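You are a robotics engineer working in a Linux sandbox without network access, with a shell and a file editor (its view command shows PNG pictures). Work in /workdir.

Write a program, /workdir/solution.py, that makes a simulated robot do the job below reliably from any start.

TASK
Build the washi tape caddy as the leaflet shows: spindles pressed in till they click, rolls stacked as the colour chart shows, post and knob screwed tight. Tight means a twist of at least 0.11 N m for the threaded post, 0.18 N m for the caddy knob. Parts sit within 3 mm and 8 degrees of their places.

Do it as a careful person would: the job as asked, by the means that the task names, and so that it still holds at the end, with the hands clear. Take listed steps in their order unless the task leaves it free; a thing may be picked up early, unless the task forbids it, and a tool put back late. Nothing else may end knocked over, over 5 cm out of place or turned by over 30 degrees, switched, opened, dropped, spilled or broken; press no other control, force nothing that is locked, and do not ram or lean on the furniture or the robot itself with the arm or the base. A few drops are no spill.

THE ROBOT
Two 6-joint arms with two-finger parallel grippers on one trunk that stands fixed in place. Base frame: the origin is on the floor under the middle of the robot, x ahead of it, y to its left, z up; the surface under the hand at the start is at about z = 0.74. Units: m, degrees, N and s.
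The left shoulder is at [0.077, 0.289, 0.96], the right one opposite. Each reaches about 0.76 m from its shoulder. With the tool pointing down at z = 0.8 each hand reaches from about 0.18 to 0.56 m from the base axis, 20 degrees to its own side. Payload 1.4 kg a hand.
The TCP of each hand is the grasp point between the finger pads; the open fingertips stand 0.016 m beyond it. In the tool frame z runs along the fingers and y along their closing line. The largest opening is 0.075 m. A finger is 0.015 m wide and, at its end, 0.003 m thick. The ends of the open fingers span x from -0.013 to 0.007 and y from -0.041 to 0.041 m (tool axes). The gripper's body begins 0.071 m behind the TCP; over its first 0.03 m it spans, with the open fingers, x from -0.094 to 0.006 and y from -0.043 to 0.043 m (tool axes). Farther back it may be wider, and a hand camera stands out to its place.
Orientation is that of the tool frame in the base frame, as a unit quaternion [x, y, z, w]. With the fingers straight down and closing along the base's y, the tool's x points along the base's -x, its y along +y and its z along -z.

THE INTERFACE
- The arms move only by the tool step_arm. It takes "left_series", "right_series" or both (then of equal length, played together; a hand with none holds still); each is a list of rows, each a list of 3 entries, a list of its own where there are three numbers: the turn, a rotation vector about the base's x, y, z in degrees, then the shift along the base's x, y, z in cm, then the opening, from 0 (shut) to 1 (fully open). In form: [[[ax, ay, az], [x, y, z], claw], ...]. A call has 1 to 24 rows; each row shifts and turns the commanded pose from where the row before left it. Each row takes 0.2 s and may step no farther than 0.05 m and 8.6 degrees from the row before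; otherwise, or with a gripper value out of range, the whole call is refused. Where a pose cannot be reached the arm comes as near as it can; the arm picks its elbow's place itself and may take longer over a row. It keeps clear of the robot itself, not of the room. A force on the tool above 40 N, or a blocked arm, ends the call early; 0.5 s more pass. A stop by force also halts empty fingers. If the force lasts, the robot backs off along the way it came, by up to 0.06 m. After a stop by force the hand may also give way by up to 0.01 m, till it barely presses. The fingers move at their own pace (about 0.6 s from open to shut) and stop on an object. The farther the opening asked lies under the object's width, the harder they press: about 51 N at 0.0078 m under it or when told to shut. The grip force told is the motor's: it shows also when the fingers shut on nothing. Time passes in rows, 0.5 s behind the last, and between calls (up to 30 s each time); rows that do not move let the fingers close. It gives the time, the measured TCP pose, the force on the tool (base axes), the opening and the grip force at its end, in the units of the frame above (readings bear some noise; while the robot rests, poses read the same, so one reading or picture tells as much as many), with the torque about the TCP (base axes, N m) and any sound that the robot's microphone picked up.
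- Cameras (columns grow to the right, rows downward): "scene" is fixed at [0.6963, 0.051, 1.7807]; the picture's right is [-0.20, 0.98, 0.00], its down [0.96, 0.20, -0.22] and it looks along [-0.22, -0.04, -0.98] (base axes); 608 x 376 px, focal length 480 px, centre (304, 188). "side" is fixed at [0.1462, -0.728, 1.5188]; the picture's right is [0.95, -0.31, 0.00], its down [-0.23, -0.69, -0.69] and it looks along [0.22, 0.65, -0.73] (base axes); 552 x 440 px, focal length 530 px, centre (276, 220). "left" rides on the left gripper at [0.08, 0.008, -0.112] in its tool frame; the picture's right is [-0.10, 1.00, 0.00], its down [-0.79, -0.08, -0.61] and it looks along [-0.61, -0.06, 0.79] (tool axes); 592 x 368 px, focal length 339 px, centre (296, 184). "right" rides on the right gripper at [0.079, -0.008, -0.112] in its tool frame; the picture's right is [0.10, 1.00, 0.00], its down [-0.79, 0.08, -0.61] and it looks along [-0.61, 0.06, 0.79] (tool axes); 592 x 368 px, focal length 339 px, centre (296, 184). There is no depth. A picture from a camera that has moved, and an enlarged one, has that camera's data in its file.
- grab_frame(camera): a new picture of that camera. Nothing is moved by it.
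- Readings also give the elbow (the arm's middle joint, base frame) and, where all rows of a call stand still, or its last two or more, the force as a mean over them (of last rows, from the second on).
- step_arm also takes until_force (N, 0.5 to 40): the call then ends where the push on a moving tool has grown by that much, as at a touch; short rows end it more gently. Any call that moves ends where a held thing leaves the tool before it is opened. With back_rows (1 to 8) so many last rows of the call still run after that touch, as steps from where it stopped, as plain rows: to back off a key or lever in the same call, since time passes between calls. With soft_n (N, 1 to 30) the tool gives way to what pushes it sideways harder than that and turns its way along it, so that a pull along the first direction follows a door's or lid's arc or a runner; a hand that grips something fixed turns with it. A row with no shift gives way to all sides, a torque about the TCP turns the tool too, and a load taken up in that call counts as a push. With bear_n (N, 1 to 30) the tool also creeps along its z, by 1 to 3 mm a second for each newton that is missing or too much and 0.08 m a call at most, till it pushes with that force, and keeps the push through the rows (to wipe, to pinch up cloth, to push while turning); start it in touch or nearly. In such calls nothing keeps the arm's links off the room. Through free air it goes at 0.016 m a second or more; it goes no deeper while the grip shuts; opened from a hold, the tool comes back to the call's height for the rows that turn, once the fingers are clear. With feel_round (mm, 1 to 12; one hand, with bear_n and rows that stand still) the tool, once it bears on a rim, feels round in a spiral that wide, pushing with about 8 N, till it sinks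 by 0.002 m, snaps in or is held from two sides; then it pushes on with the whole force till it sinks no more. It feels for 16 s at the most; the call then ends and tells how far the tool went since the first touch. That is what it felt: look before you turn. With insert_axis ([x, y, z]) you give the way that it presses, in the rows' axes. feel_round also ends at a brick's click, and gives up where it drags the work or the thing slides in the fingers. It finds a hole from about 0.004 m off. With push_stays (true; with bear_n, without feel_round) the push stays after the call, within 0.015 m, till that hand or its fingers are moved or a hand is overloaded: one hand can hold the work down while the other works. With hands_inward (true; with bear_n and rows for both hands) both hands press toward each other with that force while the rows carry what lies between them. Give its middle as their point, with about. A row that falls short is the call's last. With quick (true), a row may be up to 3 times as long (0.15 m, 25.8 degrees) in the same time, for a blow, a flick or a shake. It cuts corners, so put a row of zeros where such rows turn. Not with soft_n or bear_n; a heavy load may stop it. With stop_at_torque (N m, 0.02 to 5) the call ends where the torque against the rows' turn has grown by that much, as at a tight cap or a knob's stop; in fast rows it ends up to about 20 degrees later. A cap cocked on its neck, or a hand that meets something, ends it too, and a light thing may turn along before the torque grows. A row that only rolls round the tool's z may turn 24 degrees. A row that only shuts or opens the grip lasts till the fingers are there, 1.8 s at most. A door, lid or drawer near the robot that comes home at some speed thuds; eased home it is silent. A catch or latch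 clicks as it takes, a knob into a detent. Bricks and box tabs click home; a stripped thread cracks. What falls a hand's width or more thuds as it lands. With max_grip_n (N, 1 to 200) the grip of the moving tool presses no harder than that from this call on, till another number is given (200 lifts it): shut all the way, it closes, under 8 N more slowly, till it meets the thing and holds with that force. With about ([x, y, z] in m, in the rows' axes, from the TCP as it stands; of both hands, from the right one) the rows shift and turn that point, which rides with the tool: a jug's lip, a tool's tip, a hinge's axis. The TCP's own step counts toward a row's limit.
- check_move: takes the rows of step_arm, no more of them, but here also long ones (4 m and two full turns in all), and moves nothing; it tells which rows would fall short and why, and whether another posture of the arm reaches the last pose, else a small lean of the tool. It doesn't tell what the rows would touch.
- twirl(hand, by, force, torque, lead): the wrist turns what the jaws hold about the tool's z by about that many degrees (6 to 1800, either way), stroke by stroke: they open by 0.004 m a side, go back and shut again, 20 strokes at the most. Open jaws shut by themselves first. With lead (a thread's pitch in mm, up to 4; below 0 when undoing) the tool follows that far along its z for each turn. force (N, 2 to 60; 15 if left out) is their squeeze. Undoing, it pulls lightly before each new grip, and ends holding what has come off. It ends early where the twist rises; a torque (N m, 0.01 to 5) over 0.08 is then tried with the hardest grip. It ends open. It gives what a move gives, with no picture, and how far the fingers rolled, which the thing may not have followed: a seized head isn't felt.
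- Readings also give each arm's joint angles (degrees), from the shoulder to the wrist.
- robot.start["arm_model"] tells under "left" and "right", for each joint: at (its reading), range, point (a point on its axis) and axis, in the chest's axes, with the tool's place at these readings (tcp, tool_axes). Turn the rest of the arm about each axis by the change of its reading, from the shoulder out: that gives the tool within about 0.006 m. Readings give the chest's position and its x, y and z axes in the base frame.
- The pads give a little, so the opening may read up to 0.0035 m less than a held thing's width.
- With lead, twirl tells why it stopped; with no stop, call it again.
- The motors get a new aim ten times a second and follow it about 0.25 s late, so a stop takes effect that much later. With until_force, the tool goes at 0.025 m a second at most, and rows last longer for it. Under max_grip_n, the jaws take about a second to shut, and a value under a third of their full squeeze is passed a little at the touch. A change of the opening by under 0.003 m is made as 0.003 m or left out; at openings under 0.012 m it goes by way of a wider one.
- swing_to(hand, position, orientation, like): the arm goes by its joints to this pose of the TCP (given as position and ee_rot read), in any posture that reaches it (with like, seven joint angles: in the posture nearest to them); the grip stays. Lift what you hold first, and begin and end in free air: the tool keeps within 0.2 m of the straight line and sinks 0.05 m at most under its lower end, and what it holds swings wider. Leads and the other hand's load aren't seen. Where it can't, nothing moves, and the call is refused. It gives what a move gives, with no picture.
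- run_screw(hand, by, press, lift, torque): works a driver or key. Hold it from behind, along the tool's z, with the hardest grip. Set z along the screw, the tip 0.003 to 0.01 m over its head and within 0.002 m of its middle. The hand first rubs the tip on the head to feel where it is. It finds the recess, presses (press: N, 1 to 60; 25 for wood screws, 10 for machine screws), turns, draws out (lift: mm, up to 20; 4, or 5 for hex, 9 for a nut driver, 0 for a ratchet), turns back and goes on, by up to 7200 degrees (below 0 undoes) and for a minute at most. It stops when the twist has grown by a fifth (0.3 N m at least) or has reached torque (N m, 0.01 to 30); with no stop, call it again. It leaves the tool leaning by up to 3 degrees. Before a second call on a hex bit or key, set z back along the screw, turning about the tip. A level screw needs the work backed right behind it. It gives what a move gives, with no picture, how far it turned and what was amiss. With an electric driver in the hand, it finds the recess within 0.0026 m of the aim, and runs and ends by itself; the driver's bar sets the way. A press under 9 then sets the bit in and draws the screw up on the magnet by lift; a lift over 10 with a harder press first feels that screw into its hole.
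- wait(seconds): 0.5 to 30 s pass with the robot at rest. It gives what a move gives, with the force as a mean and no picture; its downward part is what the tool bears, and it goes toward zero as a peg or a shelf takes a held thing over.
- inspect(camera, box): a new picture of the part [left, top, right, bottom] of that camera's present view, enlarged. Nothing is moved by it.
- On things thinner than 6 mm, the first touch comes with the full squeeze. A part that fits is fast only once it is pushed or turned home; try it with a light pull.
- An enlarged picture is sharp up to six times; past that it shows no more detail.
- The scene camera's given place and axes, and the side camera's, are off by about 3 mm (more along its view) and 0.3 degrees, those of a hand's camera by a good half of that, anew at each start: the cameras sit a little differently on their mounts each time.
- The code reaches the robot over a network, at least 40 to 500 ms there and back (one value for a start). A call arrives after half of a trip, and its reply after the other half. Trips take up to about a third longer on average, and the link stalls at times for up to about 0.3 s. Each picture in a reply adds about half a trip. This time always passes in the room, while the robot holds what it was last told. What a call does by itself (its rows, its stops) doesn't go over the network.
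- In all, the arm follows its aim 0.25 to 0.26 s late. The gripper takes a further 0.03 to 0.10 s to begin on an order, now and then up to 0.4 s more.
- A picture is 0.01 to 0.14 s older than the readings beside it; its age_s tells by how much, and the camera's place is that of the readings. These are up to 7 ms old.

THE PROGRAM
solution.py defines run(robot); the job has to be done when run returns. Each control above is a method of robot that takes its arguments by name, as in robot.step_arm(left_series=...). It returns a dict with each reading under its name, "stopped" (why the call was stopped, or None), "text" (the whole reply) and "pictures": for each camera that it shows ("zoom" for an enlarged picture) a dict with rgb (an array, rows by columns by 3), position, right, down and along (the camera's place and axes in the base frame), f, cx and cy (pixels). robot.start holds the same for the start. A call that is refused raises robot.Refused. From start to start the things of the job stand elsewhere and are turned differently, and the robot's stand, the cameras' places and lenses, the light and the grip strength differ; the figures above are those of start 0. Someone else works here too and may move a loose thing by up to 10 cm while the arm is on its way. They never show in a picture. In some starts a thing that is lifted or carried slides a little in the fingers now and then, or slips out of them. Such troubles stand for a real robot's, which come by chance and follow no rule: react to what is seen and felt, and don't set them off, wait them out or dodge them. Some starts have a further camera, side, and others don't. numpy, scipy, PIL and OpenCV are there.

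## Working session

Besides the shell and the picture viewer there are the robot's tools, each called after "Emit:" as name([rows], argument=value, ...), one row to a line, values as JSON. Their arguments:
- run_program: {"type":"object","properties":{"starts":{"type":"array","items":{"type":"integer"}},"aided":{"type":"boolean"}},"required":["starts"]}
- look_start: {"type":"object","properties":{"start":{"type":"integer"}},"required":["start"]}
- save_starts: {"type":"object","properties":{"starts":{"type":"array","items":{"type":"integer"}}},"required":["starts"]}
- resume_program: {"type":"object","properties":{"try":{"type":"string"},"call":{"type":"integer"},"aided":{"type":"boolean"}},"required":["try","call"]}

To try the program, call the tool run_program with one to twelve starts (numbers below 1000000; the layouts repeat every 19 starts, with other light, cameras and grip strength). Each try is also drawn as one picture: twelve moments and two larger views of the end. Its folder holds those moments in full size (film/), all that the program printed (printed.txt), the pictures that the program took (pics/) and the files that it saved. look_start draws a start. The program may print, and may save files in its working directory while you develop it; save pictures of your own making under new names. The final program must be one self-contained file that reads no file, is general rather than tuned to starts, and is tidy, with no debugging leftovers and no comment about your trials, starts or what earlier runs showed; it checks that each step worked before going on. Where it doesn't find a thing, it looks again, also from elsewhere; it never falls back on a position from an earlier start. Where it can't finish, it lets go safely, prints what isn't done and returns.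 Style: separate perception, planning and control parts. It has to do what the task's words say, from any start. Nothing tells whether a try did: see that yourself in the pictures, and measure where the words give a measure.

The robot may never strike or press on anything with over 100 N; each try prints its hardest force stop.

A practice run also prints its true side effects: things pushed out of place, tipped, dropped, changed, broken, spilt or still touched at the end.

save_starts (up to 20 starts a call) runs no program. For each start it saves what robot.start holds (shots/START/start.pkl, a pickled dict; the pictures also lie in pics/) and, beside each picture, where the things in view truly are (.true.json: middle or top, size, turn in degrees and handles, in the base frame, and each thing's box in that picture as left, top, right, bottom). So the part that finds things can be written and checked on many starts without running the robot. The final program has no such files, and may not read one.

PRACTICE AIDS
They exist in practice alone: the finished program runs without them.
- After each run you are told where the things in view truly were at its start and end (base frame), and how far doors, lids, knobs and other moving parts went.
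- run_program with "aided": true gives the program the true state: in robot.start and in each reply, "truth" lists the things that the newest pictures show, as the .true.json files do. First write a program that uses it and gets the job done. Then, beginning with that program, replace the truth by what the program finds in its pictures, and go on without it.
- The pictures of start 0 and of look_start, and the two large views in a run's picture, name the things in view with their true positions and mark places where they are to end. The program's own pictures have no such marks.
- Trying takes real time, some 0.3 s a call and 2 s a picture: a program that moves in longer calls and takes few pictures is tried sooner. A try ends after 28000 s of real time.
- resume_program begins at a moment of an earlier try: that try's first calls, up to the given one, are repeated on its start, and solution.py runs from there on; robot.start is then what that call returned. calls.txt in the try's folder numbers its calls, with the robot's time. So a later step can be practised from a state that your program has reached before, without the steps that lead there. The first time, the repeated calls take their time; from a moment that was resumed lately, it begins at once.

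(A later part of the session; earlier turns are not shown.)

```bash
cd /workdir; sed -n 1,270p src/70_work.py
```

```text
class Workbench:
    """Both arms and what they know of the table: moves them about and looks at the work."""

    CALIBRATION_VIEWS, SEARCH_VIEWS = 7, 12

    def __init__(self, robot):
        self.link, self.scene = Link(robot), Scene()
        self.assembly, self.phantoms, self.lost = [], [], []
        self.arms = {hand: Arm(self.link, hand) for hand in HANDS}
        self.planner = Planner(self.scene, {hand: arm.calibration for hand, arm in self.arms.items()})

    def other(self, arm):
        return self.arms[HANDS[arm.hand == HANDS[0]]]

    @property
    def base(self):
        return self.assembly[0]

    def loose(self, step):
        """The parts on the table that would do for a step."""
        return [part for part in self.scene.all(step.shape) if part not in self.assembly and part.colour == step.colour]

    def blockers(self, *but):
        """All that may stand between a camera and the parts that it looks at."""
        parts = [part for part in self.scene.parts if part not in but and part.shape not in (MAT, CHART)]
        return parts + self.own_parts()

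    def own_parts(self):
        return [ROBOT_BENCH] + [blocker for arm in self.arms.values() for blocker in (arm.gripper, arm.links)]

    # ---- Getting about

    def travel(self, arm, joints, opening=None):
        """Takes an arm to joint readings, clear of the things on the table."""
        balls = Gripper.balls(round(max(arm.opening, opening or 0), 3))
        if arm.held:
            skin = apply(arm.grip, arm.held.shape.skin(12 * MM))
            balls = np.r_[balls, np.c_[skin, np.zeros(len(skin))]]
        idle = self.other(arm)
        obstacles = self.planner.obstacles(arm.held) + [idle.links, Part(Cluster(Gripper.BULK), idle.pose)]
        route = self.planner.route(arm.hand, arm.joints, joints, balls, obstacles)
        arm.drift, arm.anchored, arm.lag = np.eye(4), False, arm.lag / 2
        arm.asked = arm.asked if opening is None else opening
        arm.follow(route)

    def rest(self, arm, joints):
        if length(joints - arm.joints) > 5 * DEG:
            self.travel(arm, joints)

    def post_lookout(self, arm):
        self.rest(arm, self.planner.lookouts[arm.hand])

    def travel_to(self, arm, pose, opening=None):
        """Takes a hand to a pose, once the other one is out of its way."""
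        self.post_lookout(self.other(arm))
        arm.drift = np.eye(4)
        self.travel(arm, arm.joints_at(pose), opening)

    def park(self):
        for arm in sorted(self.arms.values(), key=lambda arm: abs(arm.pose[1, 3])):
            self.rest(arm, self.planner.parking(arm.hand))

    # ---- Looking over the table

    def survey(self, wanted):
        """Checks the loose parts against the scene camera's views, searches these for the rest, and gives them."""
        self.park()
        search = Search(self.scene, self.link.scene_views(Search.WORKSPACE), self.own_parts(), phantoms=self.phantoms)
        doubted = search.recheck([part for part in self.scene.parts
                                  if part not in self.assembly and part.shape not in (MAT, CHART)])
        note("doubted", [part.name for part in doubted])
        search.run(wanted)
        Search.restore(self.scene, doubted)
        self.lost += [part for part in doubted if part not in self.scene.parts]
        return search.views

    def overview(self, arm, joints):
        """A hand's view of the table from a stance, or None. The known parts in it calibrate the arm."""
        calibration = arm.calibration
        try:
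            self.travel(arm, joints)
        except Mishap:
            return None
        picture = self.link.picture(arm.hand)
        read = View.told_pose(picture) @ inverse(calibration.told_camera)
        calibration.see_fingers(picture, arm.opening)
        view = View(picture, arm.pose @ calibration.camera)
        for wide in (False, True)[calibration.doubt(read) > DEG:]:
            camera, fit = locate_camera(self.scene.parts, view, [arm.gripper, ROBOT_BENCH], wide)
            if fit.support > 0.5:
                break
        if fit.support > Fit.SEEN:
            calibration.learn(read, camera, fit)
            view.pose = camera
        elif calibration.doubt(read) > DEG:
            return None
        return view, Gripper(view.pose @ inverse(calibration.camera), arm.opening)

    def calibrate(self, arm):
        """Learns how the arm truly stands; gives the overviews that it took for that."""
        arm.calibration.see_fingers(self.link.lenses[arm.hand], self.link.robot.start[f"{arm.hand}_grip_width"])
        stances, overviews = list(self.planner.calibration_stances(arm.hand, self.CALIBRATION_VIEWS)), []
        joints = stances[0]
        while stances:
            stances.sort(key=lambda stance: abs(stance - joints).max())
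            joints = stances.pop(0)
            overviews.append(self.overview(arm, joints))
        self.travel(arm, self.planner.parking(arm.hand))
        return [overview for overview in overviews if overview]

    def search_closely(self, wanted):
        """Goes over the table with the hands' cameras till the wanted parts are found; first where they were last."""
        shapes = [shape for shape, *_ in wanted]
        stances = self.planner.search_stances([part.middle for part in self.lost if part.shape in shapes][-2:])
        for _ in range(self.SEARCH_VIEWS):
            if Search.lacking(self.scene, wanted):
                hand, joints = next(stances)
                idle = self.other(self.arms[hand])
                self.rest(idle, self.planner.parking(idle.hand))
                overview = self.overview(self.arms[hand], joints)
                if overview:
                    Search.within_sight(self.scene, *overview, self.phantoms).run(wanted)

    # ---- Looking at the assembly

    def shows_assembly(self, fit):
        """The more edges of the assembly are in sight, the smaller the share of them that proves a fit."""
        return fit.support > Fit.SEEN or fit.merit > 7.5

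    def follow_assembly(self, view, shift, spin):
        """Finds the base, which is loose, within a shift and a spin of where it was."""
        centre = self.base.pose[:3, 3]
        fit = seek_edges(self.assembly, [view], centre, spread([0.02, 0.02, 3], [3, 3, 0.05]), 2 * MM,
                         self.blockers(*self.assembly), shifts_within(shift, 3 * MM, X, Y),
                         turns_within(spin, 4 * DEG, Z, centre))
        note("  follow", fit)
        if self.shows_assembly(fit):
            moved = fit.motion @ self.base.pose
            motion = frame(np.r_[moved[:2, 3], centre[2]], turn(Z * bearing(moved[:3, 0]))) @ inverse(self.base.pose)
            for part in self.assembly:
                part.pose = motion @ part.pose
        return self.shows_assembly(fit)

    def find_assembly(self):
        """Looks for the base in the scene camera, with the arms out of the way."""
        self.park()
        for shift in (0.03, 0.12):
            view = View(self.link.picture("scene", None, bounds(self.assembly, shift)))
            if self.follow_assembly(view, shift, 56 * DEG):
                return self.planner.choose_lookouts()
        raise Mishap("the base is not found")

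    def anchor(self, arm, view):
        """Corrects an arm's drift, and its view, by the sight of the assembly."""
        centre, doubt = self.base.pose[:3, 3], spread([0.4, 0.4, 1.5], 3)
        blockers = self.blockers(*self.assembly)
        fit = best_of(*(fit_edges(self.assembly, [view], centre, doubt, reach, blockers)
                        for reach in (2.5 * MM, 7 * MM)))
        if fit.support < Fit.CLEAR:
            wide = seek_edges(self.assembly, [view], centre, doubt, 2 * MM, blockers,
                              shifts_within(12 * MM, 3 * MM, X, Y, Z), turns_within(4 * DEG, 4 * DEG, Z, centre))
            fit = likelier(fit, wide, self.assembly) if arm.anchored else best_of(fit, wide)
        note("  anchor", arm.hand, fit)
        arm.anchored = self.shows_assembly(fit)
        if arm.anchored:
            arm.drift, view.pose = inverse(fit.motion) @ arm.drift, inverse(fit.motion) @ view.pose
            if arm.held:
                arm.held.pose = arm.pose @ arm.grip
        return arm.anchored

    def watch(self, watcher, parts=(), spin=12 * DEG):
        """The idle hand's view of some parts at the assembly, or None if it doesn't show the base.

        Once the hand is anchored, its views tell how the base moves.
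        """
        view = watcher.look(np.r_[bounds([*parts, *self.assembly], 15 * MM)])
        seen = self.follow_assembly(view, 12 * MM, spin) if watcher.anchored else self.anchor(watcher, view)
        return view if seen else None

    def both_views(self, arm, part):
        """The views of a part at the assembly through the other hand's camera and through the hand's own."""
        side = self.watch(self.other(arm), [part])
        own = arm.look(np.r_[bounds([part], 10 * MM), bounds([self.base], 2 * MM)])
        if not self.anchor(arm, own) and side is None:
            raise Mishap("the base is not where it was")
        return [own] if side is None else [own, side]

    def see_reversed(self, part, views, merit, blockers):
        """Whether the part fits the views better end for end than with a merit; its pose is put right then."""
        for twin in part.lookalikes:
            fit = fit_edges([twin], views, twin.middle, spread(1, 2), 4 * MM, blockers)
            note("  reversed", fit.merit, "against", merit)
            if fit.support > Fit.SEEN and fit.merit > merit:
                part.pose = fit.motion @ twin.pose
                return True
        return False

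    def see_held(self, arm, reversible=False):
        """Finds how the held part stands to the assembly; if it is reversible, also which way up it is.

        It may have slid or turned between the pads; that is believed where it fits the pictures much better.
        """
        part, views = arm.held, self.both_views(arm, arm.held)
        axes, pads, blockers = arm.pose[:3, :3], apply(arm.pose, Z * 9 * MM), self.blockers(part)
        near = fit_edges([part], views, pads, spread((1, 1.5, 1), (2, 1, 2), axes), 3 * MM, blockers)
        wide = seek_edges([part], views, pads, spread((0.5, 1.5, 0.5), (1.5, 0.7, 1.5), axes), MM, blockers,
                          shifts_within(16 * MM, 1.5 * MM, axes[:, 0], axes[:, 2]),
                          turns_within(21 * DEG, 3 * DEG, axes[:, 1], pads))
        fit = likelier(near, wide, [part])
        note("  held", fit, "near" if fit is near else "wide", near.merit, wide.merit, "DISPUTED" * fit.disputed)
        seen = part.at(fit.motion @ part.pose)
        if isinstance(part.shape, Turned):
            seen.pose[:3, :3] = turn_onto(part.axis, seen.axis) @ part.pose[:3, :3]
        upturned = reversible and self.see_reversed(seen, views, 1.15 * fit.merit, blockers)
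        if not upturned and (fit.support < Fit.SEEN or fit.disputed):
            raise Mishap(f"the {part.name} is not seen in the hand")
        part.pose, arm.grip = seen.pose, inverse(arm.pose) @ seen.pose

    def see_seated(self, part, step, views):
        """How far above its seat a part stands; infinite if it is not seen there."""
        seat, middle = self.base.pose @ step.seat, step.entries[0] / 2
        yaw = bearing(seat[:3, 0]) if part.shape is PLATE else bearing(part.pose[:3, 0])
        guess = part.at(frame(seat[:3, 3] + Z * middle, turn(Z * yaw)))
        play = {ROLL: 1.5, PLATE: 0.6}.get(part.shape, 0.25)
        shifts = shifts_within(middle + 2 * MM, 0.75 * MM, Z)[:, None] @ shifts_within(play * MM, 1.4 * MM, X, Y)
        fit = seek_edges([guess], views, guess.middle, spread(play, (play, play, 1.5)), 0.8 * MM, self.blockers(part),
                         shifts.reshape(-1, 4, 4))
        note("  seated", fit, (apply(fit.motion, guess.pose[:3, 3]) - seat[:3, 3]) / MM)
        if fit.support < Fit.SEEN:
            return np.inf
        part.pose = fit.motion @ guess.pose
        return part.pose[2, 3] - seat[2, 3]


class Handling:
    """What the hands do with a part: take it up, bring it to its seat and make it fast."""

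    PECKS, PECK_DEPTH, PECK_RISE, DRAG, PIVOT = 10, 5.5 * MM, 3.5 * MM, 10 * MM, 10 * DEG
    TORQUES = {POST: 0.2, KNOB: 0.26}
    STROKES, SWEEP, PROVING_SWEEP, STROKE_PUSH = 80, 104 * DEG, 50 * DEG, 11

    def __init__(self, bench):
        self.bench, self.planner = bench, bench.planner
        self.handled, self.was_lying, self.last_hold = None, False, None

    # ---- Picking up and setting down

    def approach(self, step, part, transfer, lift):
        """Brings open fingers over a part. The more often the step has failed, the less room they ask for."""
        arm = self.bench.arms[transfer.hand]
        self.handled, self.was_lying, self.last_hold = part, part.lying, (arm.hand, inverse(part.pose) @ transfer.pick)
        if np.isinf(transfer.cost):
            self.bench.phantoms.append(part.at(part.pose))
        if transfer.cost > Planner.WORST_COST * max(len(step.failures), 1):
            raise Mishap(f"no hand can get at the {part.name}")
        opening = GRASPS[part.shape].width + 2 * Planner.PICK_MARGIN
        self.bench.travel_to(arm, self.planner.hover(part, transfer.pick, lift), opening)
        return arm

    def close_on(self, arm, part, pick, lift, aside=None):
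        """Lowers the open fingers round a part and shuts them. If one lands on a neighbour, they go aside."""
        arm.move(backed(pick, 0.7 * lift), backed(pick, 0.5 * MM), pace=0.015 if aside is None else 0.007)
        if aside is not None and arm.pose[2, 3] > pick[2, 3] + 4 * MM:
            note("  ASIDE", aside / MM, dif(arm.pose, pick), arm.told("wrist_force"))
            pick, part.pose = shifted(pick, aside), shifted(part.pose, aside)
            arm.ease()
            arm.move(shifted(arm.pose, aside), backed(pick, MM), pace=0.005)
        arm.settle(pick, 1.2 * MM)
        arm.shut(GRASPS[part.shape].squeeze)
        note("shut", arm.opening, arm.told("grasp_force"), dif(arm.pose, pick))
```

```bash
cd /workdir; sed -n 270,520p src/70_work.py
```

```text
        note("shut", arm.opening, arm.told("grasp_force"), dif(arm.pose, pick))
        if not arm.spans(part.shape):
            raise Mishap(f"the fingers did not close on the {part.name}")
        miss = inverse(pick) @ arm.pose
        arm.held, arm.grip = part, frame(-miss[:3, 3] * [1, 0, 1]) @ inverse(pick) @ part.pose
        return arm

    def regrasp(self, step):
        """Takes hold of a step's part where it stands on its seat."""
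        transfer, lift = self.planner.regrip(step.part, step), step.lift + 10 * MM
        arm = self.approach(step, step.part, transfer, lift)
        if not self.bench.anchor(arm, arm.look(bounds(self.bench.assembly, 15 * MM))):
            raise Mishap("the base is not where it was")
        return self.close_on(arm, step.part, transfer.pick, lift)

    def grasp(self, step, part, transfer):
        """Closes a hand on a loose part; None if the part is not quite where the transfer expects it."""
        bench, arm = self.bench, self.approach(step, part, transfer, Planner.PICK_LIFT)
        view, blockers = arm.look(bounds([part], 0.035)), bench.blockers(part)
        fit = fit_closely(part, view, blockers)
        note("pick", part.name, arm.hand, transfer.cost, fit)
        seen = part.at(fit.motion @ part.pose)
        if part.lying and bench.see_reversed(seen, [view], 1.04 * fit.merit, blockers):
            part.pose = seen.pose
            return None
        if fit.support < Fit.SEEN or exposure(seen, view.eye, bench.scene.screens(part)) < 0.4:
            bench.phantoms.append(part.at(part.pose))
            raise Mishap(f"the {part.name} is not where it was")
        if length(fit.pivot - part.middle) > 8 * MM or length(turn_vector(fit.motion[:3, :3])) > 5 * DEG:
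            part.pose = seen.pose
            return None
        arm.drift = inverse(fit.motion) @ arm.drift
        return self.close_on(arm, part, transfer.pick, Planner.PICK_LIFT, self.planner.sidestep(part, transfer.pick))

    def fetch(self, step):
        """Takes up the handiest part for a step, in a grasp that suits its seat; by way of the mat if need be."""
        choices = self.bench.loose(step)
        if not choices:
            raise Mishap(f"the {step.name} is not found")
        for _ in range(6):
            part, transfer = self.planner.choose(choices, step)
            arm, choices = self.grasp(step, part, transfer), [part]
            if arm:
                arm.move(backed(arm.pose, Planner.PICK_LIFT), pace=0.02)
                if transfer.stop is None:
                    return arm
                self.set_down(arm, [transfer.stop])
        raise Mishap(f"the {step.name} could not be taken up")

    def set_down(self, arm, stops):
        """Lays the held part on the mat, in the first of some poses that the hand can bring it to."""
        part = arm.held
        landing = self.planner.landing(arm.hand, part, arm.grip, list(stops))
        if landing is None:
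            raise Mishap(f"the {part.name} can't be laid down")
        down, stop = landing
        self.bench.travel_to(arm, raised(down, 30 * MM))
        arm.move(raised(down, 12 * MM), pace=0.015)
        arm.bear(raised(down, -2 * MM))
        arm.ease()
        self.let_go(arm, raised(down, Planner.PICK_LIFT), Planner.PICK_MARGIN)
        part.pose = stop

    def let_go(self, arm, retreat, margin):
        arm.open(GRASPS[arm.held.shape].width + 2 * margin)
        arm.move(retreat, pace=0.02)

    # ---- Bringing a part to its seat

    def present(self, arm, step):
        """Carries the held part to above its seat; gives the pose on the base at which it is to be let go."""
        bench, part = self.bench, arm.held
        if bench.watch(bench.other(arm)) is None:
            raise Mishap("the base is not where it was")
        limit = Planner.WORST_COST
        for _ in range(3):
            grip = arm.grip
            release, cost = self.planner.release(arm.hand, part, step, grip)
            if cost > limit:
                break
            release, limit = inverse(bench.base.pose) @ release, min(limit, max(cost, Planner.FAIR_COST) + 2)
            bench.travel_to(arm, self.over(step, release, step.lift) @ inverse(grip))
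            bench.see_held(arm, reversible=self.was_lying)
            slid = difference(arm.grip, grip)
            if length(slid[:3]) < 5 * DEG and length(slid[3:]) < 7 * MM:
                return release
        raise Mishap(f"the {part.name} sits badly in the hand")

    def over(self, step, release, height):
        """The pose of a part at a height over its seat."""
        return self.bench.base.pose @ raised(release, step.seat[2, 3] + height - release[2, 3])

    def engage(self, arm, step, release):
        """Sets the held part onto its peg or into its hole.

        It is lowered a little way; where it is stopped short it is rubbed round, or lifted, set right by
        what the cameras show, and tried again. After some misses the tries go round the likeliest place.
        """
        bench, part, grip = self.bench, arm.held, arm.grip
        bench.link.clicked = False
        entries, bias, pecks, home = list(step.entries), np.zeros(3), 0, bench.base.pose[:3, 3]
        for _ in range(self.PECKS + 6):
            seeking = (0, 1, -1)[pecks % 3] * (pecks > 2)
            aside, swing = 1.1 * step.play * heading(pecks * 137 * DEG) * abs(seeking), seeking * step.swing
            above, below = (stepped(self.over(step, release, entries[0] + rise), np.r_[Z * swing, aside - bias])
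                            @ inverse(arm.grip) for rise in (self.PECK_RISE, -self.PECK_DEPTH))
            miss = difference(self.over(step, release, entries[0] + self.PECK_RISE), part.pose)
            corner = raised(arm.pose, miss[5]) if miss[5] > 0 else raised(above, -miss[5])
            if length(miss[3:]) > 9 * step.play or length(miss[3:5]) > 3.5 * step.play:
                note("align", miss / UN)
                arm.move(corner, above, pace=0.012)
                bench.see_held(arm)
                continue
            arm.lead(arm.path(corner, above), 0.01)
            arm.queue()
            arm.bear(below, pace=0.003)
            error, sunk = self.see_entry(arm, step, release, entries[0])
            note("peck", pecks, "before", miss / UN, "after", np.r_[0, 0, 0, error / MM], "aside", aside[:2] / MM, arm.told("wrist_force"))
            if not sunk:
                bias = (bias + error - aside) * [0.5, 0.5, 0]
                pecks += 1
                if part.shape in (SPINDLE, POST) and length(error[:2]) < 3.5 * MM:
                    self.circle(arm, shifted(below, -error * [1, 1, 0]))
                    error, sunk = self.see_entry(arm, step, release, entries[0])
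                    note("circled", error / MM, sunk, arm.told("wrist_force"))
            if sunk:
                entries.pop(0)
                if not entries:
                    step.part = part
                    return
            pivoted = length(difference(arm.grip, grip)[:3]) > self.PIVOT
            if pecks == self.PECKS or pivoted or length(bench.base.pose[:3, 3] - home) > self.DRAG:
                break
        raise Mishap(f"the {part.name} does not go on")

    def see_entry(self, arm, step, release, entry):
        """How far the held part is from an entry, and whether it has sunk past it."""
        self.bench.see_held(arm)
        error = arm.held.pose[:3, 3] - self.over(step, release, entry)[:3, 3]
        return error, error[2] + length(error[:2]) / 2 < -step.bite

    def circle(self, arm, centre):
        """Rubs the held part round on a rim under a light push, so that it slips over it."""
        ring = [shifted(centre, 3 * MM * min(k / 3, 1, (14 - k) / 2) * heading(k * 60 * DEG)) for k in range(1, 15)]
        arm.bear(*ring, pace=0.0045, push=3)

    # ---- Making it fast

    def slide_home(self, arm, step, release):
        """Lowers a roll or the plate as far as the fingers have room, and lets it go."""
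        down, up = (self.over(step, release, height) @ inverse(arm.grip)
                    for height in (release[2, 3] - step.seat[2, 3] - 0.5 * MM, step.clear + 12 * MM))
        arm.bear(down, pace=0.01)
        note("slid", dif(arm.pose, down), arm.told("wrist_force"))
        if arm.pose[2, 3] > down[2, 3] + 8 * MM:
            arm.bear(arm.pose)
        self.let_go(arm, up, Planner.PLACE_MARGIN)
        step.fastened = True

    def press_home(self, arm, step, release):
        """Presses a spindle down, harder and harder, till it clicks. One that isn't in its socket is kept in hand."""
        bench, part = self.bench, arm.held
        level = (bench.base.pose @ step.seat)[2, 3]
        home = raised(arm.pose, level - part.pose[2, 3])
        for push in (10, 15, 20, 25, 30):
            if not bench.link.clicked and length(arm.told("wrist_force")) < 31:
                arm.bear(home, push=push, pace=0.012)
                note("press", push, dif(arm.pose, home), arm.told("wrist_force"), arm.told("torque"))
        arm.bear(home, pace=0.02)
        note("eased", dif(arm.pose, home), arm.told("wrist_force"))
        step.fastened = bench.link.clicked
        if not step.fastened:
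            bench.see_held(arm)
            if part.pose[2, 3] - level > step.entries[0] - 2 * MM:
                step.part = None
                raise Mishap(f"the {part.name} has missed its socket")
            step.fastened = part.pose[2, 3] - level < 0.7 * MM
        self.let_go(arm, self.planner.way_out(arm.hand, home, 35 * MM), Planner.PICK_MARGIN)
        if not step.fastened:
            raise Mishap(f"the {part.name} has not clicked")

    def screw_home(self, arm, step, release):
        """Turns the post or the knob stroke by stroke, till the torque stops one stroke and at once the next.

        The base is loose. The hand presses it down so that it doesn't turn along, and each
        stroke draws it back towards where it stood.
        """
        bench, part = self.bench, arm.held
        home, stopped = bench.base.pose[:3, 3], False
        height = part.pose[2, 3] - (bench.base.pose @ step.seat)[2, 3]
        for _ in range(self.STROKES):
            proving = stopped
            poses = self.turn_back(arm, step, height, self.PROVING_SWEEP if proving else self.SWEEP)
            pull = (home - bench.base.pose[:3, 3]).clip(-3 * MM, 3 * MM) * (not proving)
            poses = shifted(poses, np.linspace(0, 1, len(poses))[:, None] * pull)
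            turned, stopped = self.turn_on(arm, step, poses, proving)
            if stopped and proving and turned < 15 * DEG:
                break
            view = bench.watch(bench.other(arm), [part], 56 * DEG)
            if view is None:
                raise Mishap("the base is not where it was")
            seen = bench.see_seated(part, step, [view])
            height = seen if np.isfinite(seen) else height
        else:
            raise Mishap(f"the {part.name} does not get tight")
        arm.move(self.planner.way_out(arm.hand, arm.pose, 40 * MM), pace=0.02)
        step.fastened = True

    def turn_back(self, arm, step, height, sweep):
        """Takes open fingers back round the part, and gives the poses of the next stroke.

        A hand that still holds the part starts from where it is, so that the thread catches first.
        """
        hold = inverse(arm.grip) if arm.held else self.last_hold[1]
        yaw = bearing(arm.pose[:3, 1]) - bearing(hold[:3, 1])
        step.part.pose = frame(apply(self.bench.base.pose, step.seat[:3, 3]) + Z * height, turn(Z * yaw))
        angles = self.planner.stroke(arm.hand, step.part, hold, 2 * np.pi if arm.held else sweep)
        if len(angles) < 6:
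            raise Mishap(f"there is no room to turn the {step.name}")
        if arm.held:
            angles = np.linspace(0, np.clip(angles[-1], -sweep, 0), 20)
        else:
            arm.lead(arm.path(*step.part.pose @ spins(np.linspace(0, angles[0], 12)) @ hold), ease=0.1)
            arm.finish()
        return step.part.pose @ spins(angles) @ hold

    def turn_on(self, arm, step, poses, slowly):
        """Grips, turns through one stroke and lets go; gives the angle, and whether the torque ended it."""
        grasps, joints, push = GRASPS[step.shape], arm.joints_at(poses), self.STROKE_PUSH
        arm.lead(joints[:1])
        arm.asked = 0.0
        arm.queue()
        arm.lead(joints[:1], 0.015, push)
        arm.finish(max_grip_n=grasps.squeeze)
        if not arm.spans(step.shape):
            raise Mishap(f"the fingers did not close on the {step.name}")
        start = arm.pose
        arm.lead(joints, push=push, ease=0.1, turn_pace=2.5 * DEG if slowly else Arm.TURN_PACE)
        stopped = arm.play(stop_at_torque=self.TORQUES[step.shape])
        turned = wrap(bearing(start[:3, 1]) - bearing(arm.pose[:3, 1]))
        note("turned", turned / DEG, "of", len(poses) * 4, slowly, dif(arm.pose, poses[int(np.argmin([length(difference(pose, arm.pose)[:3]) for pose in poses]))]), arm.opening, arm.told("wrist_force"), arm.told("torque"))
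        if stopped and "torque" not in stopped:
            raise Blocked(f"the {arm.hand} arm was stopped: {stopped}")
        arm.lead(arm.wanted[None], 0.02)
        arm.queue()
        arm.open(grasps.width + 2 * Planner.PICK_MARGIN)
        if arm.pose[2, 3] > poses[0, 2, 3] + 7 * MM:
            raise Mishap(f"the hand has slipped up the {step.name}")
        return turned, bool(stopped)
```

```bash
cd /workdir; sed -n 1,493p src/50_plan.py | head -c 29900
```

```text
# ======================================================================================
# PLANNING
# ======================================================================================

class Step:
    """One step of the leaflet: a part and its seat on the base.

    On its way down the part has to find a peg or a hole at each of the entries. They, and the
    height clear at which it is free of everything, are in MM above the seat. It finds them from
    as far aside as its play and as far turned as its swing, and then sinks past them by more
    than its bite. It counts as home where it is seen within the tolerance of its seat.
    """

    HOVER = 20 * MM
    PLAY = {POST: 1.2 * MM, SPINDLE: 1.2 * MM, ROLL: 4.5 * MM, PLATE: 1.6 * MM, KNOB: 1.2 * MM}
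    TOLERANCE = {POST: 1.5 * MM, SPINDLE: 2.5 * MM, ROLL: 2.5 * MM, PLATE: 2.0 * MM, KNOB: 2.0 * MM}

    def __init__(self, name, shape, seat, entries, clear=None, colour=None):
        self.name, self.shape, self.seat, self.colour = name, shape, frame(seat), colour
        self.entries, self.clear = np.array(entries) * MM, (clear or entries[0]) * MM
        self.lift, self.play, self.tolerance = self.clear + self.HOVER, self.PLAY[shape], self.TOLERANCE[shape]
        self.bite, self.swing = -0.5 * MM if shape is KNOB else 1.5 * MM, 1.5 * DEG * (shape is PLATE)
        self.part, self.fastened, self.failures = None, False, []


def leaflet_steps(chart):
    sockets = {stack: heading(angle) * SOCKET_RADIUS for stack, angle in SOCKETS.items()}
    steps = [Step("post", POST, np.zeros(3), [9.5])]
    steps += [Step(f"{stack} spindle", SPINDLE, socket, [10]) for stack, socket in sockets.items()]
    steps += [Step(f"{colour} roll", ROLL, socket + Z * level * ROLL_HEIGHT, [66 - 15 * level], 74 - 15 * level, colour)
              for stack, socket in sockets.items() for level, colour in enumerate(chart[stack])]
    return steps + [Step("plate", PLATE, Z * POST_HEIGHT, [16, 8]),
                    Step("knob", KNOB, Z * (POST_HEIGHT + PLATE.thickness), [8])]


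def room(balls, obstacles):
    """The least gap between the things about and each set of balls (x, y, z, radius).

    The surfaces that parts rest on count as a little farther: fingertips have to go near them.
    """
    flat = balls.reshape(-1, 4)
    gaps = np.minimum(flat[:, 2] - flat[:, 3] - TABLE_HEIGHT + 2 * MM, 0.03)
    for part in obstacles:
        near = np.flatnonzero(((flat[:, :3] - part.middle) ** 2).sum(1) < (part.shape.extent + 0.03 + flat[:, 3]) ** 2)
        if len(near):
            allowance = 2 * MM * (part.shape in (MAT, CHART, BASE)) - 6 * MM * (part.shape in (BENCH, LEAFLET))
            gaps[near] = np.minimum(gaps[near], part.gap(flat[near, :3]) - flat[near, 3] + allowance)
    return gaps.reshape(balls.shape[:-1]).min(-1)


def placed(poses, balls):
    """Balls in the tool's frame, at each of the tool's poses."""
    points = balls[:, :3] @ np.swapaxes(poses[..., :3, :3], -1, -2) + poses[..., None, :3, 3]
    return np.concatenate([points, np.broadcast_to(balls[:, 3:], points.shape[:-1] + (1,))], -1)


def bench_room(poses, balls):
    """The least gap between the robot's bench and some balls, at each of the tool's poses."""
    balls = placed(poses, balls)
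    return (ROBOT_BENCH.gap(balls[..., :3]) - balls[..., 3]).min(-1)


def raised(poses, height):
    return shifted(poses, Z * height)


def backed(poses, heights):
    """Where a hand is on its way down to some poses: above, or behind its fingers if they point under the bench."""
    fingers = poses[..., :3, 2]
    slanting = (fingers[..., 0] < 0) & (ROBOT_BENCH.gap(poses[..., :3, 3]) < 0.11)
    way = Z + slanting[..., None] * fingers * [1, 1, 0] / np.minimum(fingers[..., 2:], -0.7)
    return shifted(poses, way * np.asarray(heights)[..., None])


def spins(angles):
    """Turns about z, as poses."""
    return np.array([frame(rotation=turn(Z * angle)) for angle in angles])


class Grasps:
    """The ways to hold a shape, as poses of the tool in the shape's frame.

    Each may be turned about the shape's axis by any of the turns, which changes nothing
    for the shape.
    """

    def __init__(self, shape, width, squeeze, points, pad, leans, floor=-100, turns=36, slides=(0,), push=0, blind=()):
        """points: (x, z, cost) on the shape, which meet the fingers at the tool's z = pad; all in MM.

        The fingertips stay above the height floor of the shape. It may be let go short of its
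        seat by any of the slides, and at its seat the hand must be able to press with push (N).
        At the blind leans, a shape that is held at a positive x hides its seat from the hand's camera.
        """
        self.width, self.squeeze, self.push, self.screws = width * MM, squeeze, push, shape in (POST, KNOB)
        self.turns, self.slides = spins(np.arange(turns) * 2 * np.pi / turns), np.array(slides) * MM
        tips = np.array([(-7, 0, 16), (5.5, 0, 16)]) * MM
        holds, costs = [], []
        for (x, z, cost), lean in itertools.product(points, leans):
            hold = frame(np.array([x, 0, z]) * MM, tool_turn(0, lean * DEG)) @ frame(np.array([1, 0, -pad]) * MM)
            hold = raised(hold, max(floor * MM - apply(hold, tips)[:, 2].min(), 0))
            if (shape.gap(apply(hold, Gripper.BULK[:, :3])) - Gripper.BULK[:, 3]).min() > 0:
                holds.append(frame(rotation=turn(Z * np.pi * (x < 0))) @ hold)
                costs.append(cost + abs(lean) / 100 + 0.6 * (push > 0 and abs(lean) > 50)
                             + 1.5 * (x > 0 and lean in blind))
        self.holds, self.costs = np.array(holds), np.array(costs)


ALL_ROUND = [*range(-135, -24, 10), *range(0, 76, 5), *range(85, 136, 10)]
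GRASPS = {
    ROLL: Grasps(ROLL, 40, 15, [(0, 9, 0), (0, 12.5, 0.6)], 9, range(-55, 56, 5), floor=2, slides=(0, 14, 28)),
    SPINDLE: Grasps(SPINDLE, 23, 45, [(0, 44, 0.1), (0, 54, 0.6), (0, 33, 0), (0, 22, 0.5)], 9, ALL_ROUND, push=22),
    POST: Grasps(POST, 20, 45, [(0, 48, 0), (0, 34, 0.4)], 10, ALL_ROUND, push=10),
    KNOB: Grasps(KNOB, 32, 30, [(0, 22, 0)], 7, ALL_ROUND, push=10),
    PLATE: Grasps(PLATE, 32, 30, [(32, 4, 0), (-32, 4, 0), (43, 4, 0.4), (-43, 4, 0.4)], 10, range(-30, 56, 5),
                  floor=-2.5, turns=3, blind=range(-25, 31)),
}


class Stances:
    """The poses from which one arm can hold a part where it is, and what each costs."""

    LEAST_SLACK, LEAST_ROOM, EASY = 2.5 * DEG, 3 * MM, 2.5

    def __init__(self, calibration, part, obstacles, lift, margin, holds=None, turns=None, push=0, screens=()):
        """The hand comes down by lift, its fingers open by margin on each side of the part.

        Before it comes down, its camera should see the part past the screens.
        """
        grasps = GRASPS[part.shape]
        holds, turns = grasps.holds if holds is None else holds, grasps.turns if turns is None else turns
        self.poses = part.pose @ turns[None] @ holds[:, None]
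        self.costs, self.surcharges = np.full(self.poses.shape[:2], np.inf), np.zeros(len(holds))
        usable = np.flatnonzero((abs(self.poses[..., 2, 1]) < 0.45) & (self.poses[..., 2, 2] < -0.2))
        poses = self.poses.reshape(-1, 4, 4)[usable]
        stages = np.array([backed(poses, share * (lift - turns[usable % len(turns), 2, 3])) for share in (0, 0.5, 1)])
        postures = calibration.joints(stages)
        slack = calibration.slack(postures).min(0)
        if push:
            slack = np.minimum(slack, calibration.slack(postures[0] + calibration.linkage.wind_up(postures[0], push)))
        reached = slack > self.LEAST_SLACK
        usable, stages, postures, slack = usable[reached], stages[:, reached], postures[:, reached], slack[reached]
        if len(usable):
            obstacles = [other for other in obstacles if length(other.middle - part.middle) < 0.33 + other.shape.extent]
            gaps = self.gaps(calibration, stages, postures, Gripper.balls(grasps.width + 2 * margin), obstacles)
            cramped = np.minimum(1.5 * np.exp(-(gaps - self.LEAST_ROOM) / (2.5 * MM)), 1000)
            self.costs.flat[usable] = cramped + 3 * np.exp(-slack / (6 * DEG)) + (stages[0, :, 2, 1] / 0.3) ** 2
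            for spot, screen in itertools.product(thinned(part.face, 5), screens):
                self.costs.flat[usable] += 0.6 * screen.hides(stages[-1, :, :3] @ Linkage.CAMERA, spot)
            self.costs += turns[:, 2, 3] / (10 * MM)

    @staticmethod
    def gaps(calibration, stages, postures, balls, obstacles):
        """The least room for hand and wrist at each pose; near the robot's bench, also on the way down to it.

        They have to clear that bench both truly and by their readings, which the robot itself goes by.
        """
        distance, gaps = ROBOT_BENCH.gap(stages[0, :, :3, 3]).min(), []
        for poses, joints in zip(stages, postures):
            if not gaps or distance < 0.11:
                gaps += [room(placed(poses, balls), obstacles),
                         room(calibration.links(joints)[:, -5:], obstacles) - 6 * MM]
            if distance < 0.25:
                gaps += [bench_room(tool, balls) - 6 * MM for tool in (poses, calibration.linkage.tool(joints))]
        return np.min(gaps, axis=0)

    @property
    def best(self):
        """For each hold, the cost of its best turn."""
        return self.costs.min(1) + self.surcharges

    def pose(self, hold):
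        return self.poses[hold, self.costs[hold].argmin()]


class Transfer:
    """How one hand takes a part on: the tool's pose at the part, and what it all costs.

    stop is a pose on the mat where the part has to be laid down first, or None.
    """

    def __init__(self, hand, pick, cost, stop=None):
        self.hand, self.pick, self.cost, self.stop = hand, pick, cost, stop


class Planner:
    """Chooses hands, grasps and ways among the things of a scene."""

    PICK_LIFT, PICK_MARGIN, PLACE_MARGIN = 45 * MM, 6 * MM, 3 * MM
    FAIR_COST, RELAY_COST, WORST_COST = 5.0, 1.5, 40.0
    SIDE_LIMIT = 0.63

    def __init__(self, scene, calibrations):
        self.scene, self.calibrations = scene, calibrations
        self.fixtures, self.lookouts, self.idlers, self.watchers = [ROBOT_BENCH], {}, {}, {}

    @property
    def base(self):
        return self.scene.the(BASE).pose

    def take_stock(self):
        """Notes what stays on the table for good."""
        self.fixtures = [ROBOT_BENCH, leaflet_behind(self.scene.the(MAT))]
        self.fixtures += [Part(POST_PIN, post.pose) for post in self.scene.all(POST)]
        self.fixtures += [Part(PLATE_RISER, plate.pose) for plate in self.scene.all(PLATE)]
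        self.choose_lookouts()

    def choose_lookouts(self):
        """Notes where each arm waits and watches while the other works."""
        for hand, other in zip(HANDS, HANDS[::-1]):
            linkage = self.calibrations[hand].linkage
            self.lookouts[hand] = joints = self.lookout(hand, self.base[:3, 3] + Z * 0.1)
            balls = np.r_[linkage.balls(joints), placed(linkage.tool(joints), Gripper.balls(0.05)[::3])]
            self.idlers[other] = Part(Cluster(balls + [0, 0, 0, 0.04]), np.eye(4))
            self.watchers[other] = (linkage.tool(joints) @ linkage.CAMERA)[:3]

    def obstacles(self, *but):
        return [part for part in self.scene.parts if part not in but] + self.fixtures

    # ---- Grasps

    def picks(self, hand, part, pose, holds=None):
        """The stances for taking a part up from a pose, or for laying it down there."""
        obstacles, part = self.obstacles(part), part.at(pose)
        screens = [other for other in obstacles if other.shape in (BENCH, POST, SPINDLE)
                   and other.middle[2] > part.middle[2] + 15 * MM and other.gap(part.middle[None])[0] < 0.12]
        return Stances(self.calibrations[hand], part, obstacles + [self.idlers[hand]],
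                       self.PICK_LIFT, self.PICK_MARGIN, holds, screens=screens)

    def places(self, hand, part, step, holds=None):
        """The stances for putting a part on its seat."""
        grasps = GRASPS[part.shape]
        releases = np.concatenate([raised(grasps.turns, slide) for slide in grasps.slides
                                   if slide == 0 or slide < step.entries[-1] - 7 * MM])
        stances = Stances(self.calibrations[hand], part.at(self.base @ step.seat), self.obstacles(part), step.lift,
                          self.PLACE_MARGIN, holds, releases, grasps.push)
        if grasps.screws:
            stances.surcharges = np.maximum(30 / ((stances.costs < Stances.EASY).sum(1) + 0.5) - 2, 0)
        return stances

    def release(self, hand, part, step, grip):
        """The part's pose for letting it go from a grip, and its cost.

        If may be, the other hand's camera has it in sight, and looks across the way that the hand's own does.
        """
        grasps, stances = GRASPS[part.shape], self.places(hand, part, step, inverse(grip)[None])
        cost, watcher = stances.best[0], self.watchers[hand]
        skin = apply(grip, part.shape.skin(12 * MM))
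        for k, pose in enumerate(stances.poses[0]):
            if not grasps.screws and stances.costs[0, k] < self.WORST_COST:
                own, side = unit((np.array([pose[:3] @ Linkage.CAMERA, watcher]) - pose[:3, 3])[:, :2])
                hidden = Gripper(pose, grasps.width).hides(apply(pose, skin), watcher).mean()
                stances.costs[0, k] += 1.5 * hidden + 0.8 * (own @ side) ** 2 * (part.shape is SPINDLE)
        note("place", stances.best[0], "lean", angle_between(stances.pose(0)[:3, 2], -Z) / DEG)
        return stances.pose(0) @ grip, cost

    def hold_costs(self, hand, step):
        """What each hold costs in itself; more if it is like one that has failed again at this step."""
        grasps = GRASPS[step.shape]
        leans = np.arccos(-grasps.holds[:, 2, 2])
        return grasps.costs + sum(2.5 * (abs(leans - np.arccos(-hold[2, 2])) < 12 * DEG) + 0.5
                                  for failed, hold in step.failures[1:] if failed == hand)

    def choose(self, parts, step):
        """The part that is easiest to bring to the step's seat, and its next move."""
        for relay in (False, True):
            part, transfer = min(((part, self.transfer(part, step, relay)) for part in parts),
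                                 key=lambda pair: pair[1].cost)
            if transfer.cost < self.FAIR_COST:
                break
        return part, transfer

    def transfer(self, part, step, relay):
        """The next move of a part: to its seat, or with relay to a place from which it can get there."""
        costs = {hand: self.hold_costs(hand, step) for hand in HANDS}
        picks = {hand: self.picks(hand, part, part.pose) for hand in HANDS}
        places = {hand: self.places(hand, part, step) for hand in HANDS}

        def cheapest(first, second):
            totals = {hand: first[hand].best + second[hand].best + costs[hand] for hand in HANDS}
            hand = min(HANDS, key=lambda hand: totals[hand].min())
            return Transfer(hand, first[hand].pose(totals[hand].argmin()), totals[hand].min())

        direct = best = cheapest(picks, places)
        least = sum(min((ends[hand].best + costs[hand]).min() for hand in HANDS) for ends in (picks, places))
        for stop in self.stops(part) if relay else ():
            between = {hand: self.picks(hand, part, stop) for hand in HANDS}
            there, onward = cheapest(picks, between), cheapest(between, places)
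            cost = max(there.cost, onward.cost) + self.RELAY_COST
            if cost < best.cost and onward.cost < max(self.FAIR_COST, direct.cost / 2):
                best = Transfer(there.hand, there.pick, cost, stop)
            if best.cost < max(self.FAIR_COST, least):
                break
        return best

    def regrip(self, part, step):
        """How to take hold of a part that stands on its seat but isn't home."""
        places = {hand: self.places(hand, part, step) for hand in HANDS}
        totals = {hand: places[hand].best + self.hold_costs(hand, step) for hand in HANDS}
        hand = min(HANDS, key=lambda hand: totals[hand].min())
        pick = places[hand].pose(totals[hand].argmin())
        hold = GRASPS[part.shape].holds[totals[hand].argmin()]
        return Transfer(hand, shifted(pick, part.pose[:3, 3] - (pick @ inverse(hold))[:3, 3]), totals[hand].min())

    def stroke(self, hand, part, hold, sweep):
        """The angles from its present pose through which a hand can turn an upright part clockwise, by up to sweep."""
        angles = np.arange(200, -161, -4) * DEG
        costs = Stances(self.calibrations[hand], part, self.obstacles(part), 12 * MM, self.PICK_MARGIN,
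                        hold[None], spins(angles), GRASPS[part.shape].push).costs[0]
        near = (costs + abs(angles) / (20 * DEG)).argmin()
        blocked = np.r_[-1, np.flatnonzero(costs > min(max(Stances.EASY, costs[near] + 0.5), self.WORST_COST)),
                        len(angles)]
        angles = angles[blocked[blocked <= near].max() + 1:blocked[blocked >= near].min()]
        spare = max(len(angles) - int(sweep / (4 * DEG)), 0) // 2
        return angles[spare:len(angles) - spare]

    def landing(self, hand, part, grip, stops):
        """The tool's pose for laying a held part down at one of the stops, and that stop; None if there is none.

        Where the grip doesn't let the part lie flat, it is let go just above the stop, or tilted
        till the fingers point down.
        """
        skin = part.shape.skin(6 * MM)
        for rise, tilt in ((0, 0), (8, 0), (0, 30), (0, 60), (0, 180), (20, 0), (35, 0), (50, 0)):
            options = []
            for stop in stops:
                fingers = min(stop[:3, :3] @ GRASPS[part.shape].turns[:, :3, :3] @ grip[2, :3], key=lambda way: way[2])
                righting = turn_vector(turn_onto(fingers, -Z))
                pose = twist(np.r_[unit(righting) * min(length(righting), tilt * DEG), 0, 0, 0],
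                             apply(stop, part.shape.middle)) @ stop
                pose = raised(pose, rise * MM + apply(stop, skin)[:, 2].min() - apply(pose, skin)[:, 2].min())
                options.append((self.picks(hand, part, pose, inverse(grip)[None]), stop))
                if options[-1][0].best[0] < Stances.EASY:
                    break
            options = [option for option in options if option[0].best[0] < self.WORST_COST]
            if options:
                stances, stop = min(options, key=lambda option: option[0].best[0])
                note("set down", part.name, stop[:3, 3], stances.best[0], rise, tilt)
                return stances.pose(0), stop
        return None

    def stops(self, part):
        """Poses in which a part may be set down on the mat, the roomiest first."""
        mat, shape = self.scene.the(MAT), part.shape
        others = [other for other in self.obstacles(part) if other.shape not in (MAT, CHART)]
        spots = np.array([(x, y, mat.pose[2, 3] + 8 * MM)
                          for x in np.arange(0.27, 0.6, 0.015) for y in np.arange(-0.3, 0.301, 0.015)])
        gaps = np.min([other.gap(spots) for other in others], axis=0)
        rim = np.min(MAT.size[:2] / 2 - abs(apply(inverse(mat.pose), spots)[:, :2]), axis=1)
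        merits = np.minimum(gaps - shape.extent, 0.03) - 0.1 * np.linalg.norm(spots[:, :2] - [0.4, 0], axis=1)
        merits[(gaps < 0.6 * shape.extent + 8 * MM) | (rim < 0.5 * shape.extent + 6 * MM)] = -np.inf
        lying = shape is SPINDLE or (shape in (POST, KNOB) and part.axis[2] < 0.5)
        for _ in range(10):
            spot = spots[merits.argmax()]
            if np.isfinite(merits.max()):
                ways = (90, 12) if lying else (0, 4, 120) if shape is PLATE else (0,)
                for pose in resting_poses(shape, *ways):
                    pose = shifted(pose, np.r_[spot[:2], mat.pose[2, 3] - TopView.LEVEL])
                    skin = apply(pose, shape.skin(6 * MM))
                    if min(other.gap(skin).min() for other in others) > 8 * MM:
                        yield pose
            merits[np.linalg.norm(spots - spot, axis=1) < 0.05] = -np.inf

    # ---- Ways

    def hover(self, part, pick, lift):
        """Where a hand stops over a pick to look at the part: farther out if the robot's bench would hide it."""
        poses = [shifted(backed(pick, lift), X * out * MM) for out in (0, 15, 30, 45)]
        return next((pose for pose in poses if exposure(part, pose[:3] @ Linkage.CAMERA, [ROBOT_BENCH]) > 0.7),
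                    poses[-1])

    def sidestep(self, part, pick):
        """For a low part whose neighbours leave a finger little room, the shift that takes it clear; else None."""
        neighbours = self.scene.screens(part)
        if not neighbours or not (part.lying or part.shape is ROLL):
            return None
        fingers = apply(pick, Gripper.balls(GRASPS[part.shape].width + 2 * self.PICK_MARGIN)[:, :3])
        shifts = np.outer([0, -11, 11], unit(pick[:3, 1] * [1, 1, 0])) * MM
        gaps = np.array([min(other.gap(fingers + shift).min() for other in neighbours) for shift in shifts])
        return shifts[gaps.argmax()] if gaps[0] < 6 * MM and gaps.max() > gaps[0] + 2 * MM else None

    def way_out(self, hand, pose, height):
        """Where open fingers go to leave an upright part: upwards, and to or fro as far as the arm needs."""
        calibration, back = self.calibrations[hand], np.cross(Z, pose[:3, 1])
        back *= np.sign(back @ (calibration.linkage.origin - pose[:3, 3]))
        poses = np.array([shifted(pose, height * (up * Z + share * back))
                          for up in (1, 0.6, 0.3) for share in (0, 0.25, -0.25, 0.5, -0.5, 0.8)])
        joints = calibration.joints(poses)
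        gaps = np.minimum(*(bench_room(tool, Gripper.balls(0.055))
                            for tool in (poses, calibration.linkage.tool(joints))))
        return poses[(np.minimum(calibration.slack(joints), Stances.LEAST_SLACK)
                      + 10 * np.minimum(gaps, 6 * MM)).argmax()]

    def route(self, hand, start, goal, balls, obstacles):
        """Joint readings from start to goal: straight where there is room, else in an arch."""
        calibration, share = self.calibrations[hand], np.linspace(0, 1, 81)[:, None]
        linkage, routes = calibration.linkage, []
        low = np.minimum(linkage.LOWEST + 3 * DEG, np.minimum(start, goal))
        high = np.maximum(linkage.HIGHEST - 3 * DEG, np.maximum(start, goal))
        arches = [(rise, way) for rise in (6, 12, 19, 28, 40)
                  for way in ((0, -1, 0, 0.5, 0, 0), (0, -1.6, 1, 0.5, 0, 0), (0, 0, -1.6, 0.8, 0, 0))]
        for rise, way in [(0, np.zeros(6)), *arches]:
            eased = share * share * (3 - 2 * share)
            joints = start + eased * (goal - start) + np.sin(np.pi * share).clip(0) ** 0.8 * rise * DEG * np.array(way)
            joints = np.clip(joints, low, high)
            poses = calibration.stand @ linkage.tool(joints[::2] + calibration.offsets)
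            gaps = np.min([room(placed(poses, balls), obstacles), room(calibration.links(joints[::2]), obstacles),
                           bench_room(linkage.tool(joints[::2]), balls) + 12 * MM,
                           self.SIDE_LIMIT - abs(poses[:, 1, 3]), linkage.camera_gap(joints[::2]) + 22 * MM], axis=0)
            gone = np.r_[0, np.cumsum(np.linalg.norm(np.diff(poses[:, :3, 3], axis=0), axis=1))]
            needed = np.minimum(np.minimum(gaps[0] + 0.25 * gone, gaps[-1] + 0.25 * (gone[-1] - gone)),
                                27 * MM) - 2 * MM
            routes.append(((gaps - needed).min(), joints))
            note("  route", len(routes), routes[-1][0] / MM, gaps.min() / MM) if len(routes) == 16 and max(r[0] for r in routes) < 0 and not note("  TIGHT", max(r[0] for r in routes) / MM, gaps[0] / MM, gaps[-1] / MM) else None
            if routes[-1][0] >= 0:
                break
        return max(routes, key=lambda route: route[0])[1]

    # ---- Places to look from

    def parking(self, hand):
        """Joint readings at which the arm is out of the scene camera's way."""
        linkage = self.calibrations[hand].linkage
        yaw = 95 * DEG * np.sign(linkage.origin[1])
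        return linkage.joints(frame(np.r_[(linkage.origin + 0.17 * heading(yaw))[:2], 1.0], tool_turn(yaw, 0)))

    def lookout(self, hand, target):
        """Joint readings at which the hand's camera watches a place from the arm's own side."""
        calibration = self.calibrations[hand]
        side, poses = np.sign(calibration.linkage.origin[1]), []
        for x, z in itertools.product(np.arange(0.2, 0.52, 0.03), (1.0, 1.04)):
            eye = np.array([x, side * np.clip(side * target[1] + 0.48, 0.44, 0.55), z])
            sight = target - eye
            lean = angle_between(sight, -Z) - 30 * DEG
            rotation = tool_turn(bearing(sight), lean)
            poses.append(frame(eye - rotation @ calibration.camera[:3, 3], rotation))
        poses = np.array(poses)
        joints = calibration.joints(poses)
        merits = np.minimum(calibration.slack(joints), 12 * DEG) + 0.2 * poses[:, 0, 3]
        return joints[merits.argmax()]

    def overviews(self, hand, heights):
        """Joint readings at which the hand's camera looks down on the table, the tool's poses, and where it looks."""
        calibration = self.calibrations[hand]
        side = np.sign(calibration.linkage.origin[1])
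        grid = itertools.product(np.arange(0.25, self.base[0, 3] + 0.04, 0.05), np.arange(-0.14, 0.43, 0.08), heights,
                                 np.arange(-150, 151, 30) * DEG, np.arange(-30, 51, 20) * DEG)
        poses = np.array([frame((x, side * y, z), tool_turn(yaw, lean)) for x, y, z, yaw, lean in grid])
        joints = calibration.linkage.joints(poses)
        eyes, sights = poses[:, :3] @ np.r_[calibration.camera[:3, 3], 1], poses[:, :3, :3] @ [-0.4, 0, 0.92]
        hits = eyes + sights * (self.base[2, 3] - eyes[:, 2:]) / np.minimum(sights[:, 2:], -0.01)
        usable = (calibration.linkage.slack(joints) > 10 * DEG) & (sights[:, 2] < -0.3)
        usable &= eyes[:, 0] < self.base[0, 3] + 0.1
        return joints[usable], poses[usable], hits[usable]

    def calibration_stances(self, hand, count):
        """Joint readings, as unlike as may be, at which the hand's camera sees the parts from above."""
        joints, _, hits = self.overviews(hand, (0.92, 0.96))
        joints = joints[(abs(hits[:, 0] - self.base[0, 3] + 0.05) < 0.15) & (abs(hits[:, 1] - self.base[1, 3]) < 0.3)]
        scaled = joints / [1, 0.7, 0.7, 0.7, 0.8, 1.4]
        chosen = [np.linalg.norm(scaled - scaled.mean(0), axis=1).argmin()]
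        while len(chosen) < count:
            chosen.append(np.linalg.norm(scaled[:, None] - scaled[chosen], axis=2).min(1).argmax())
        return joints[chosen]

    def search_stances(self, hints):
        """Hands and joint readings, one after the other, that show the most of what is not yet seen of the table.

        The places of the hints count most, and the mat, where the scene camera misses little, least.
        """
        spots = Search.grid(0.03)
        needs = np.where(self.scene.ground(spots) > TABLE_HEIGHT, 0.4, 1.0) * np.where(spots[:, 0] < 0.3, 2, 1)
        for hint in hints:
            needs += 12 * (np.linalg.norm(spots - hint, axis=1) < 0.07)
        stances, sights = [], []
        for hand in HANDS:
            joints, poses, _ = (thinned(values, 500) for values in self.overviews(hand, (0.96, 1.02)))
            for stance, pose in zip(joints, self.calibrations[hand].true(poses)):
                stances.append((hand, stance))
                sights.append(self.sight(pose @ self.calibrations[hand].camera, spots))
        while True:
            best = (np.array(sights) @ needs).argmax()
            needs = needs * (1 - 0.9 * sights[best])
            yield stances[best]

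    def sight(self, camera, spots):
        """How well a hand's camera at a pose shows some spots past the fingers, from 0 to 1."""
        local = apply(inverse(camera), spots)
        across, down = (local[:, :2] / np.maximum(local[:, 2:], 1e-3)).T
        free = (abs(across) < 0.72) & (down > -0.45) & (down < np.clip(1.2 * abs(across) - 0.5, -0.17, 0.1))
        free &= ~ROBOT_BENCH.hides(spots, camera[:3, 3])
        return free * np.interp(np.linalg.norm(local, axis=1), (0.42, 0.52), (1, 0))
```

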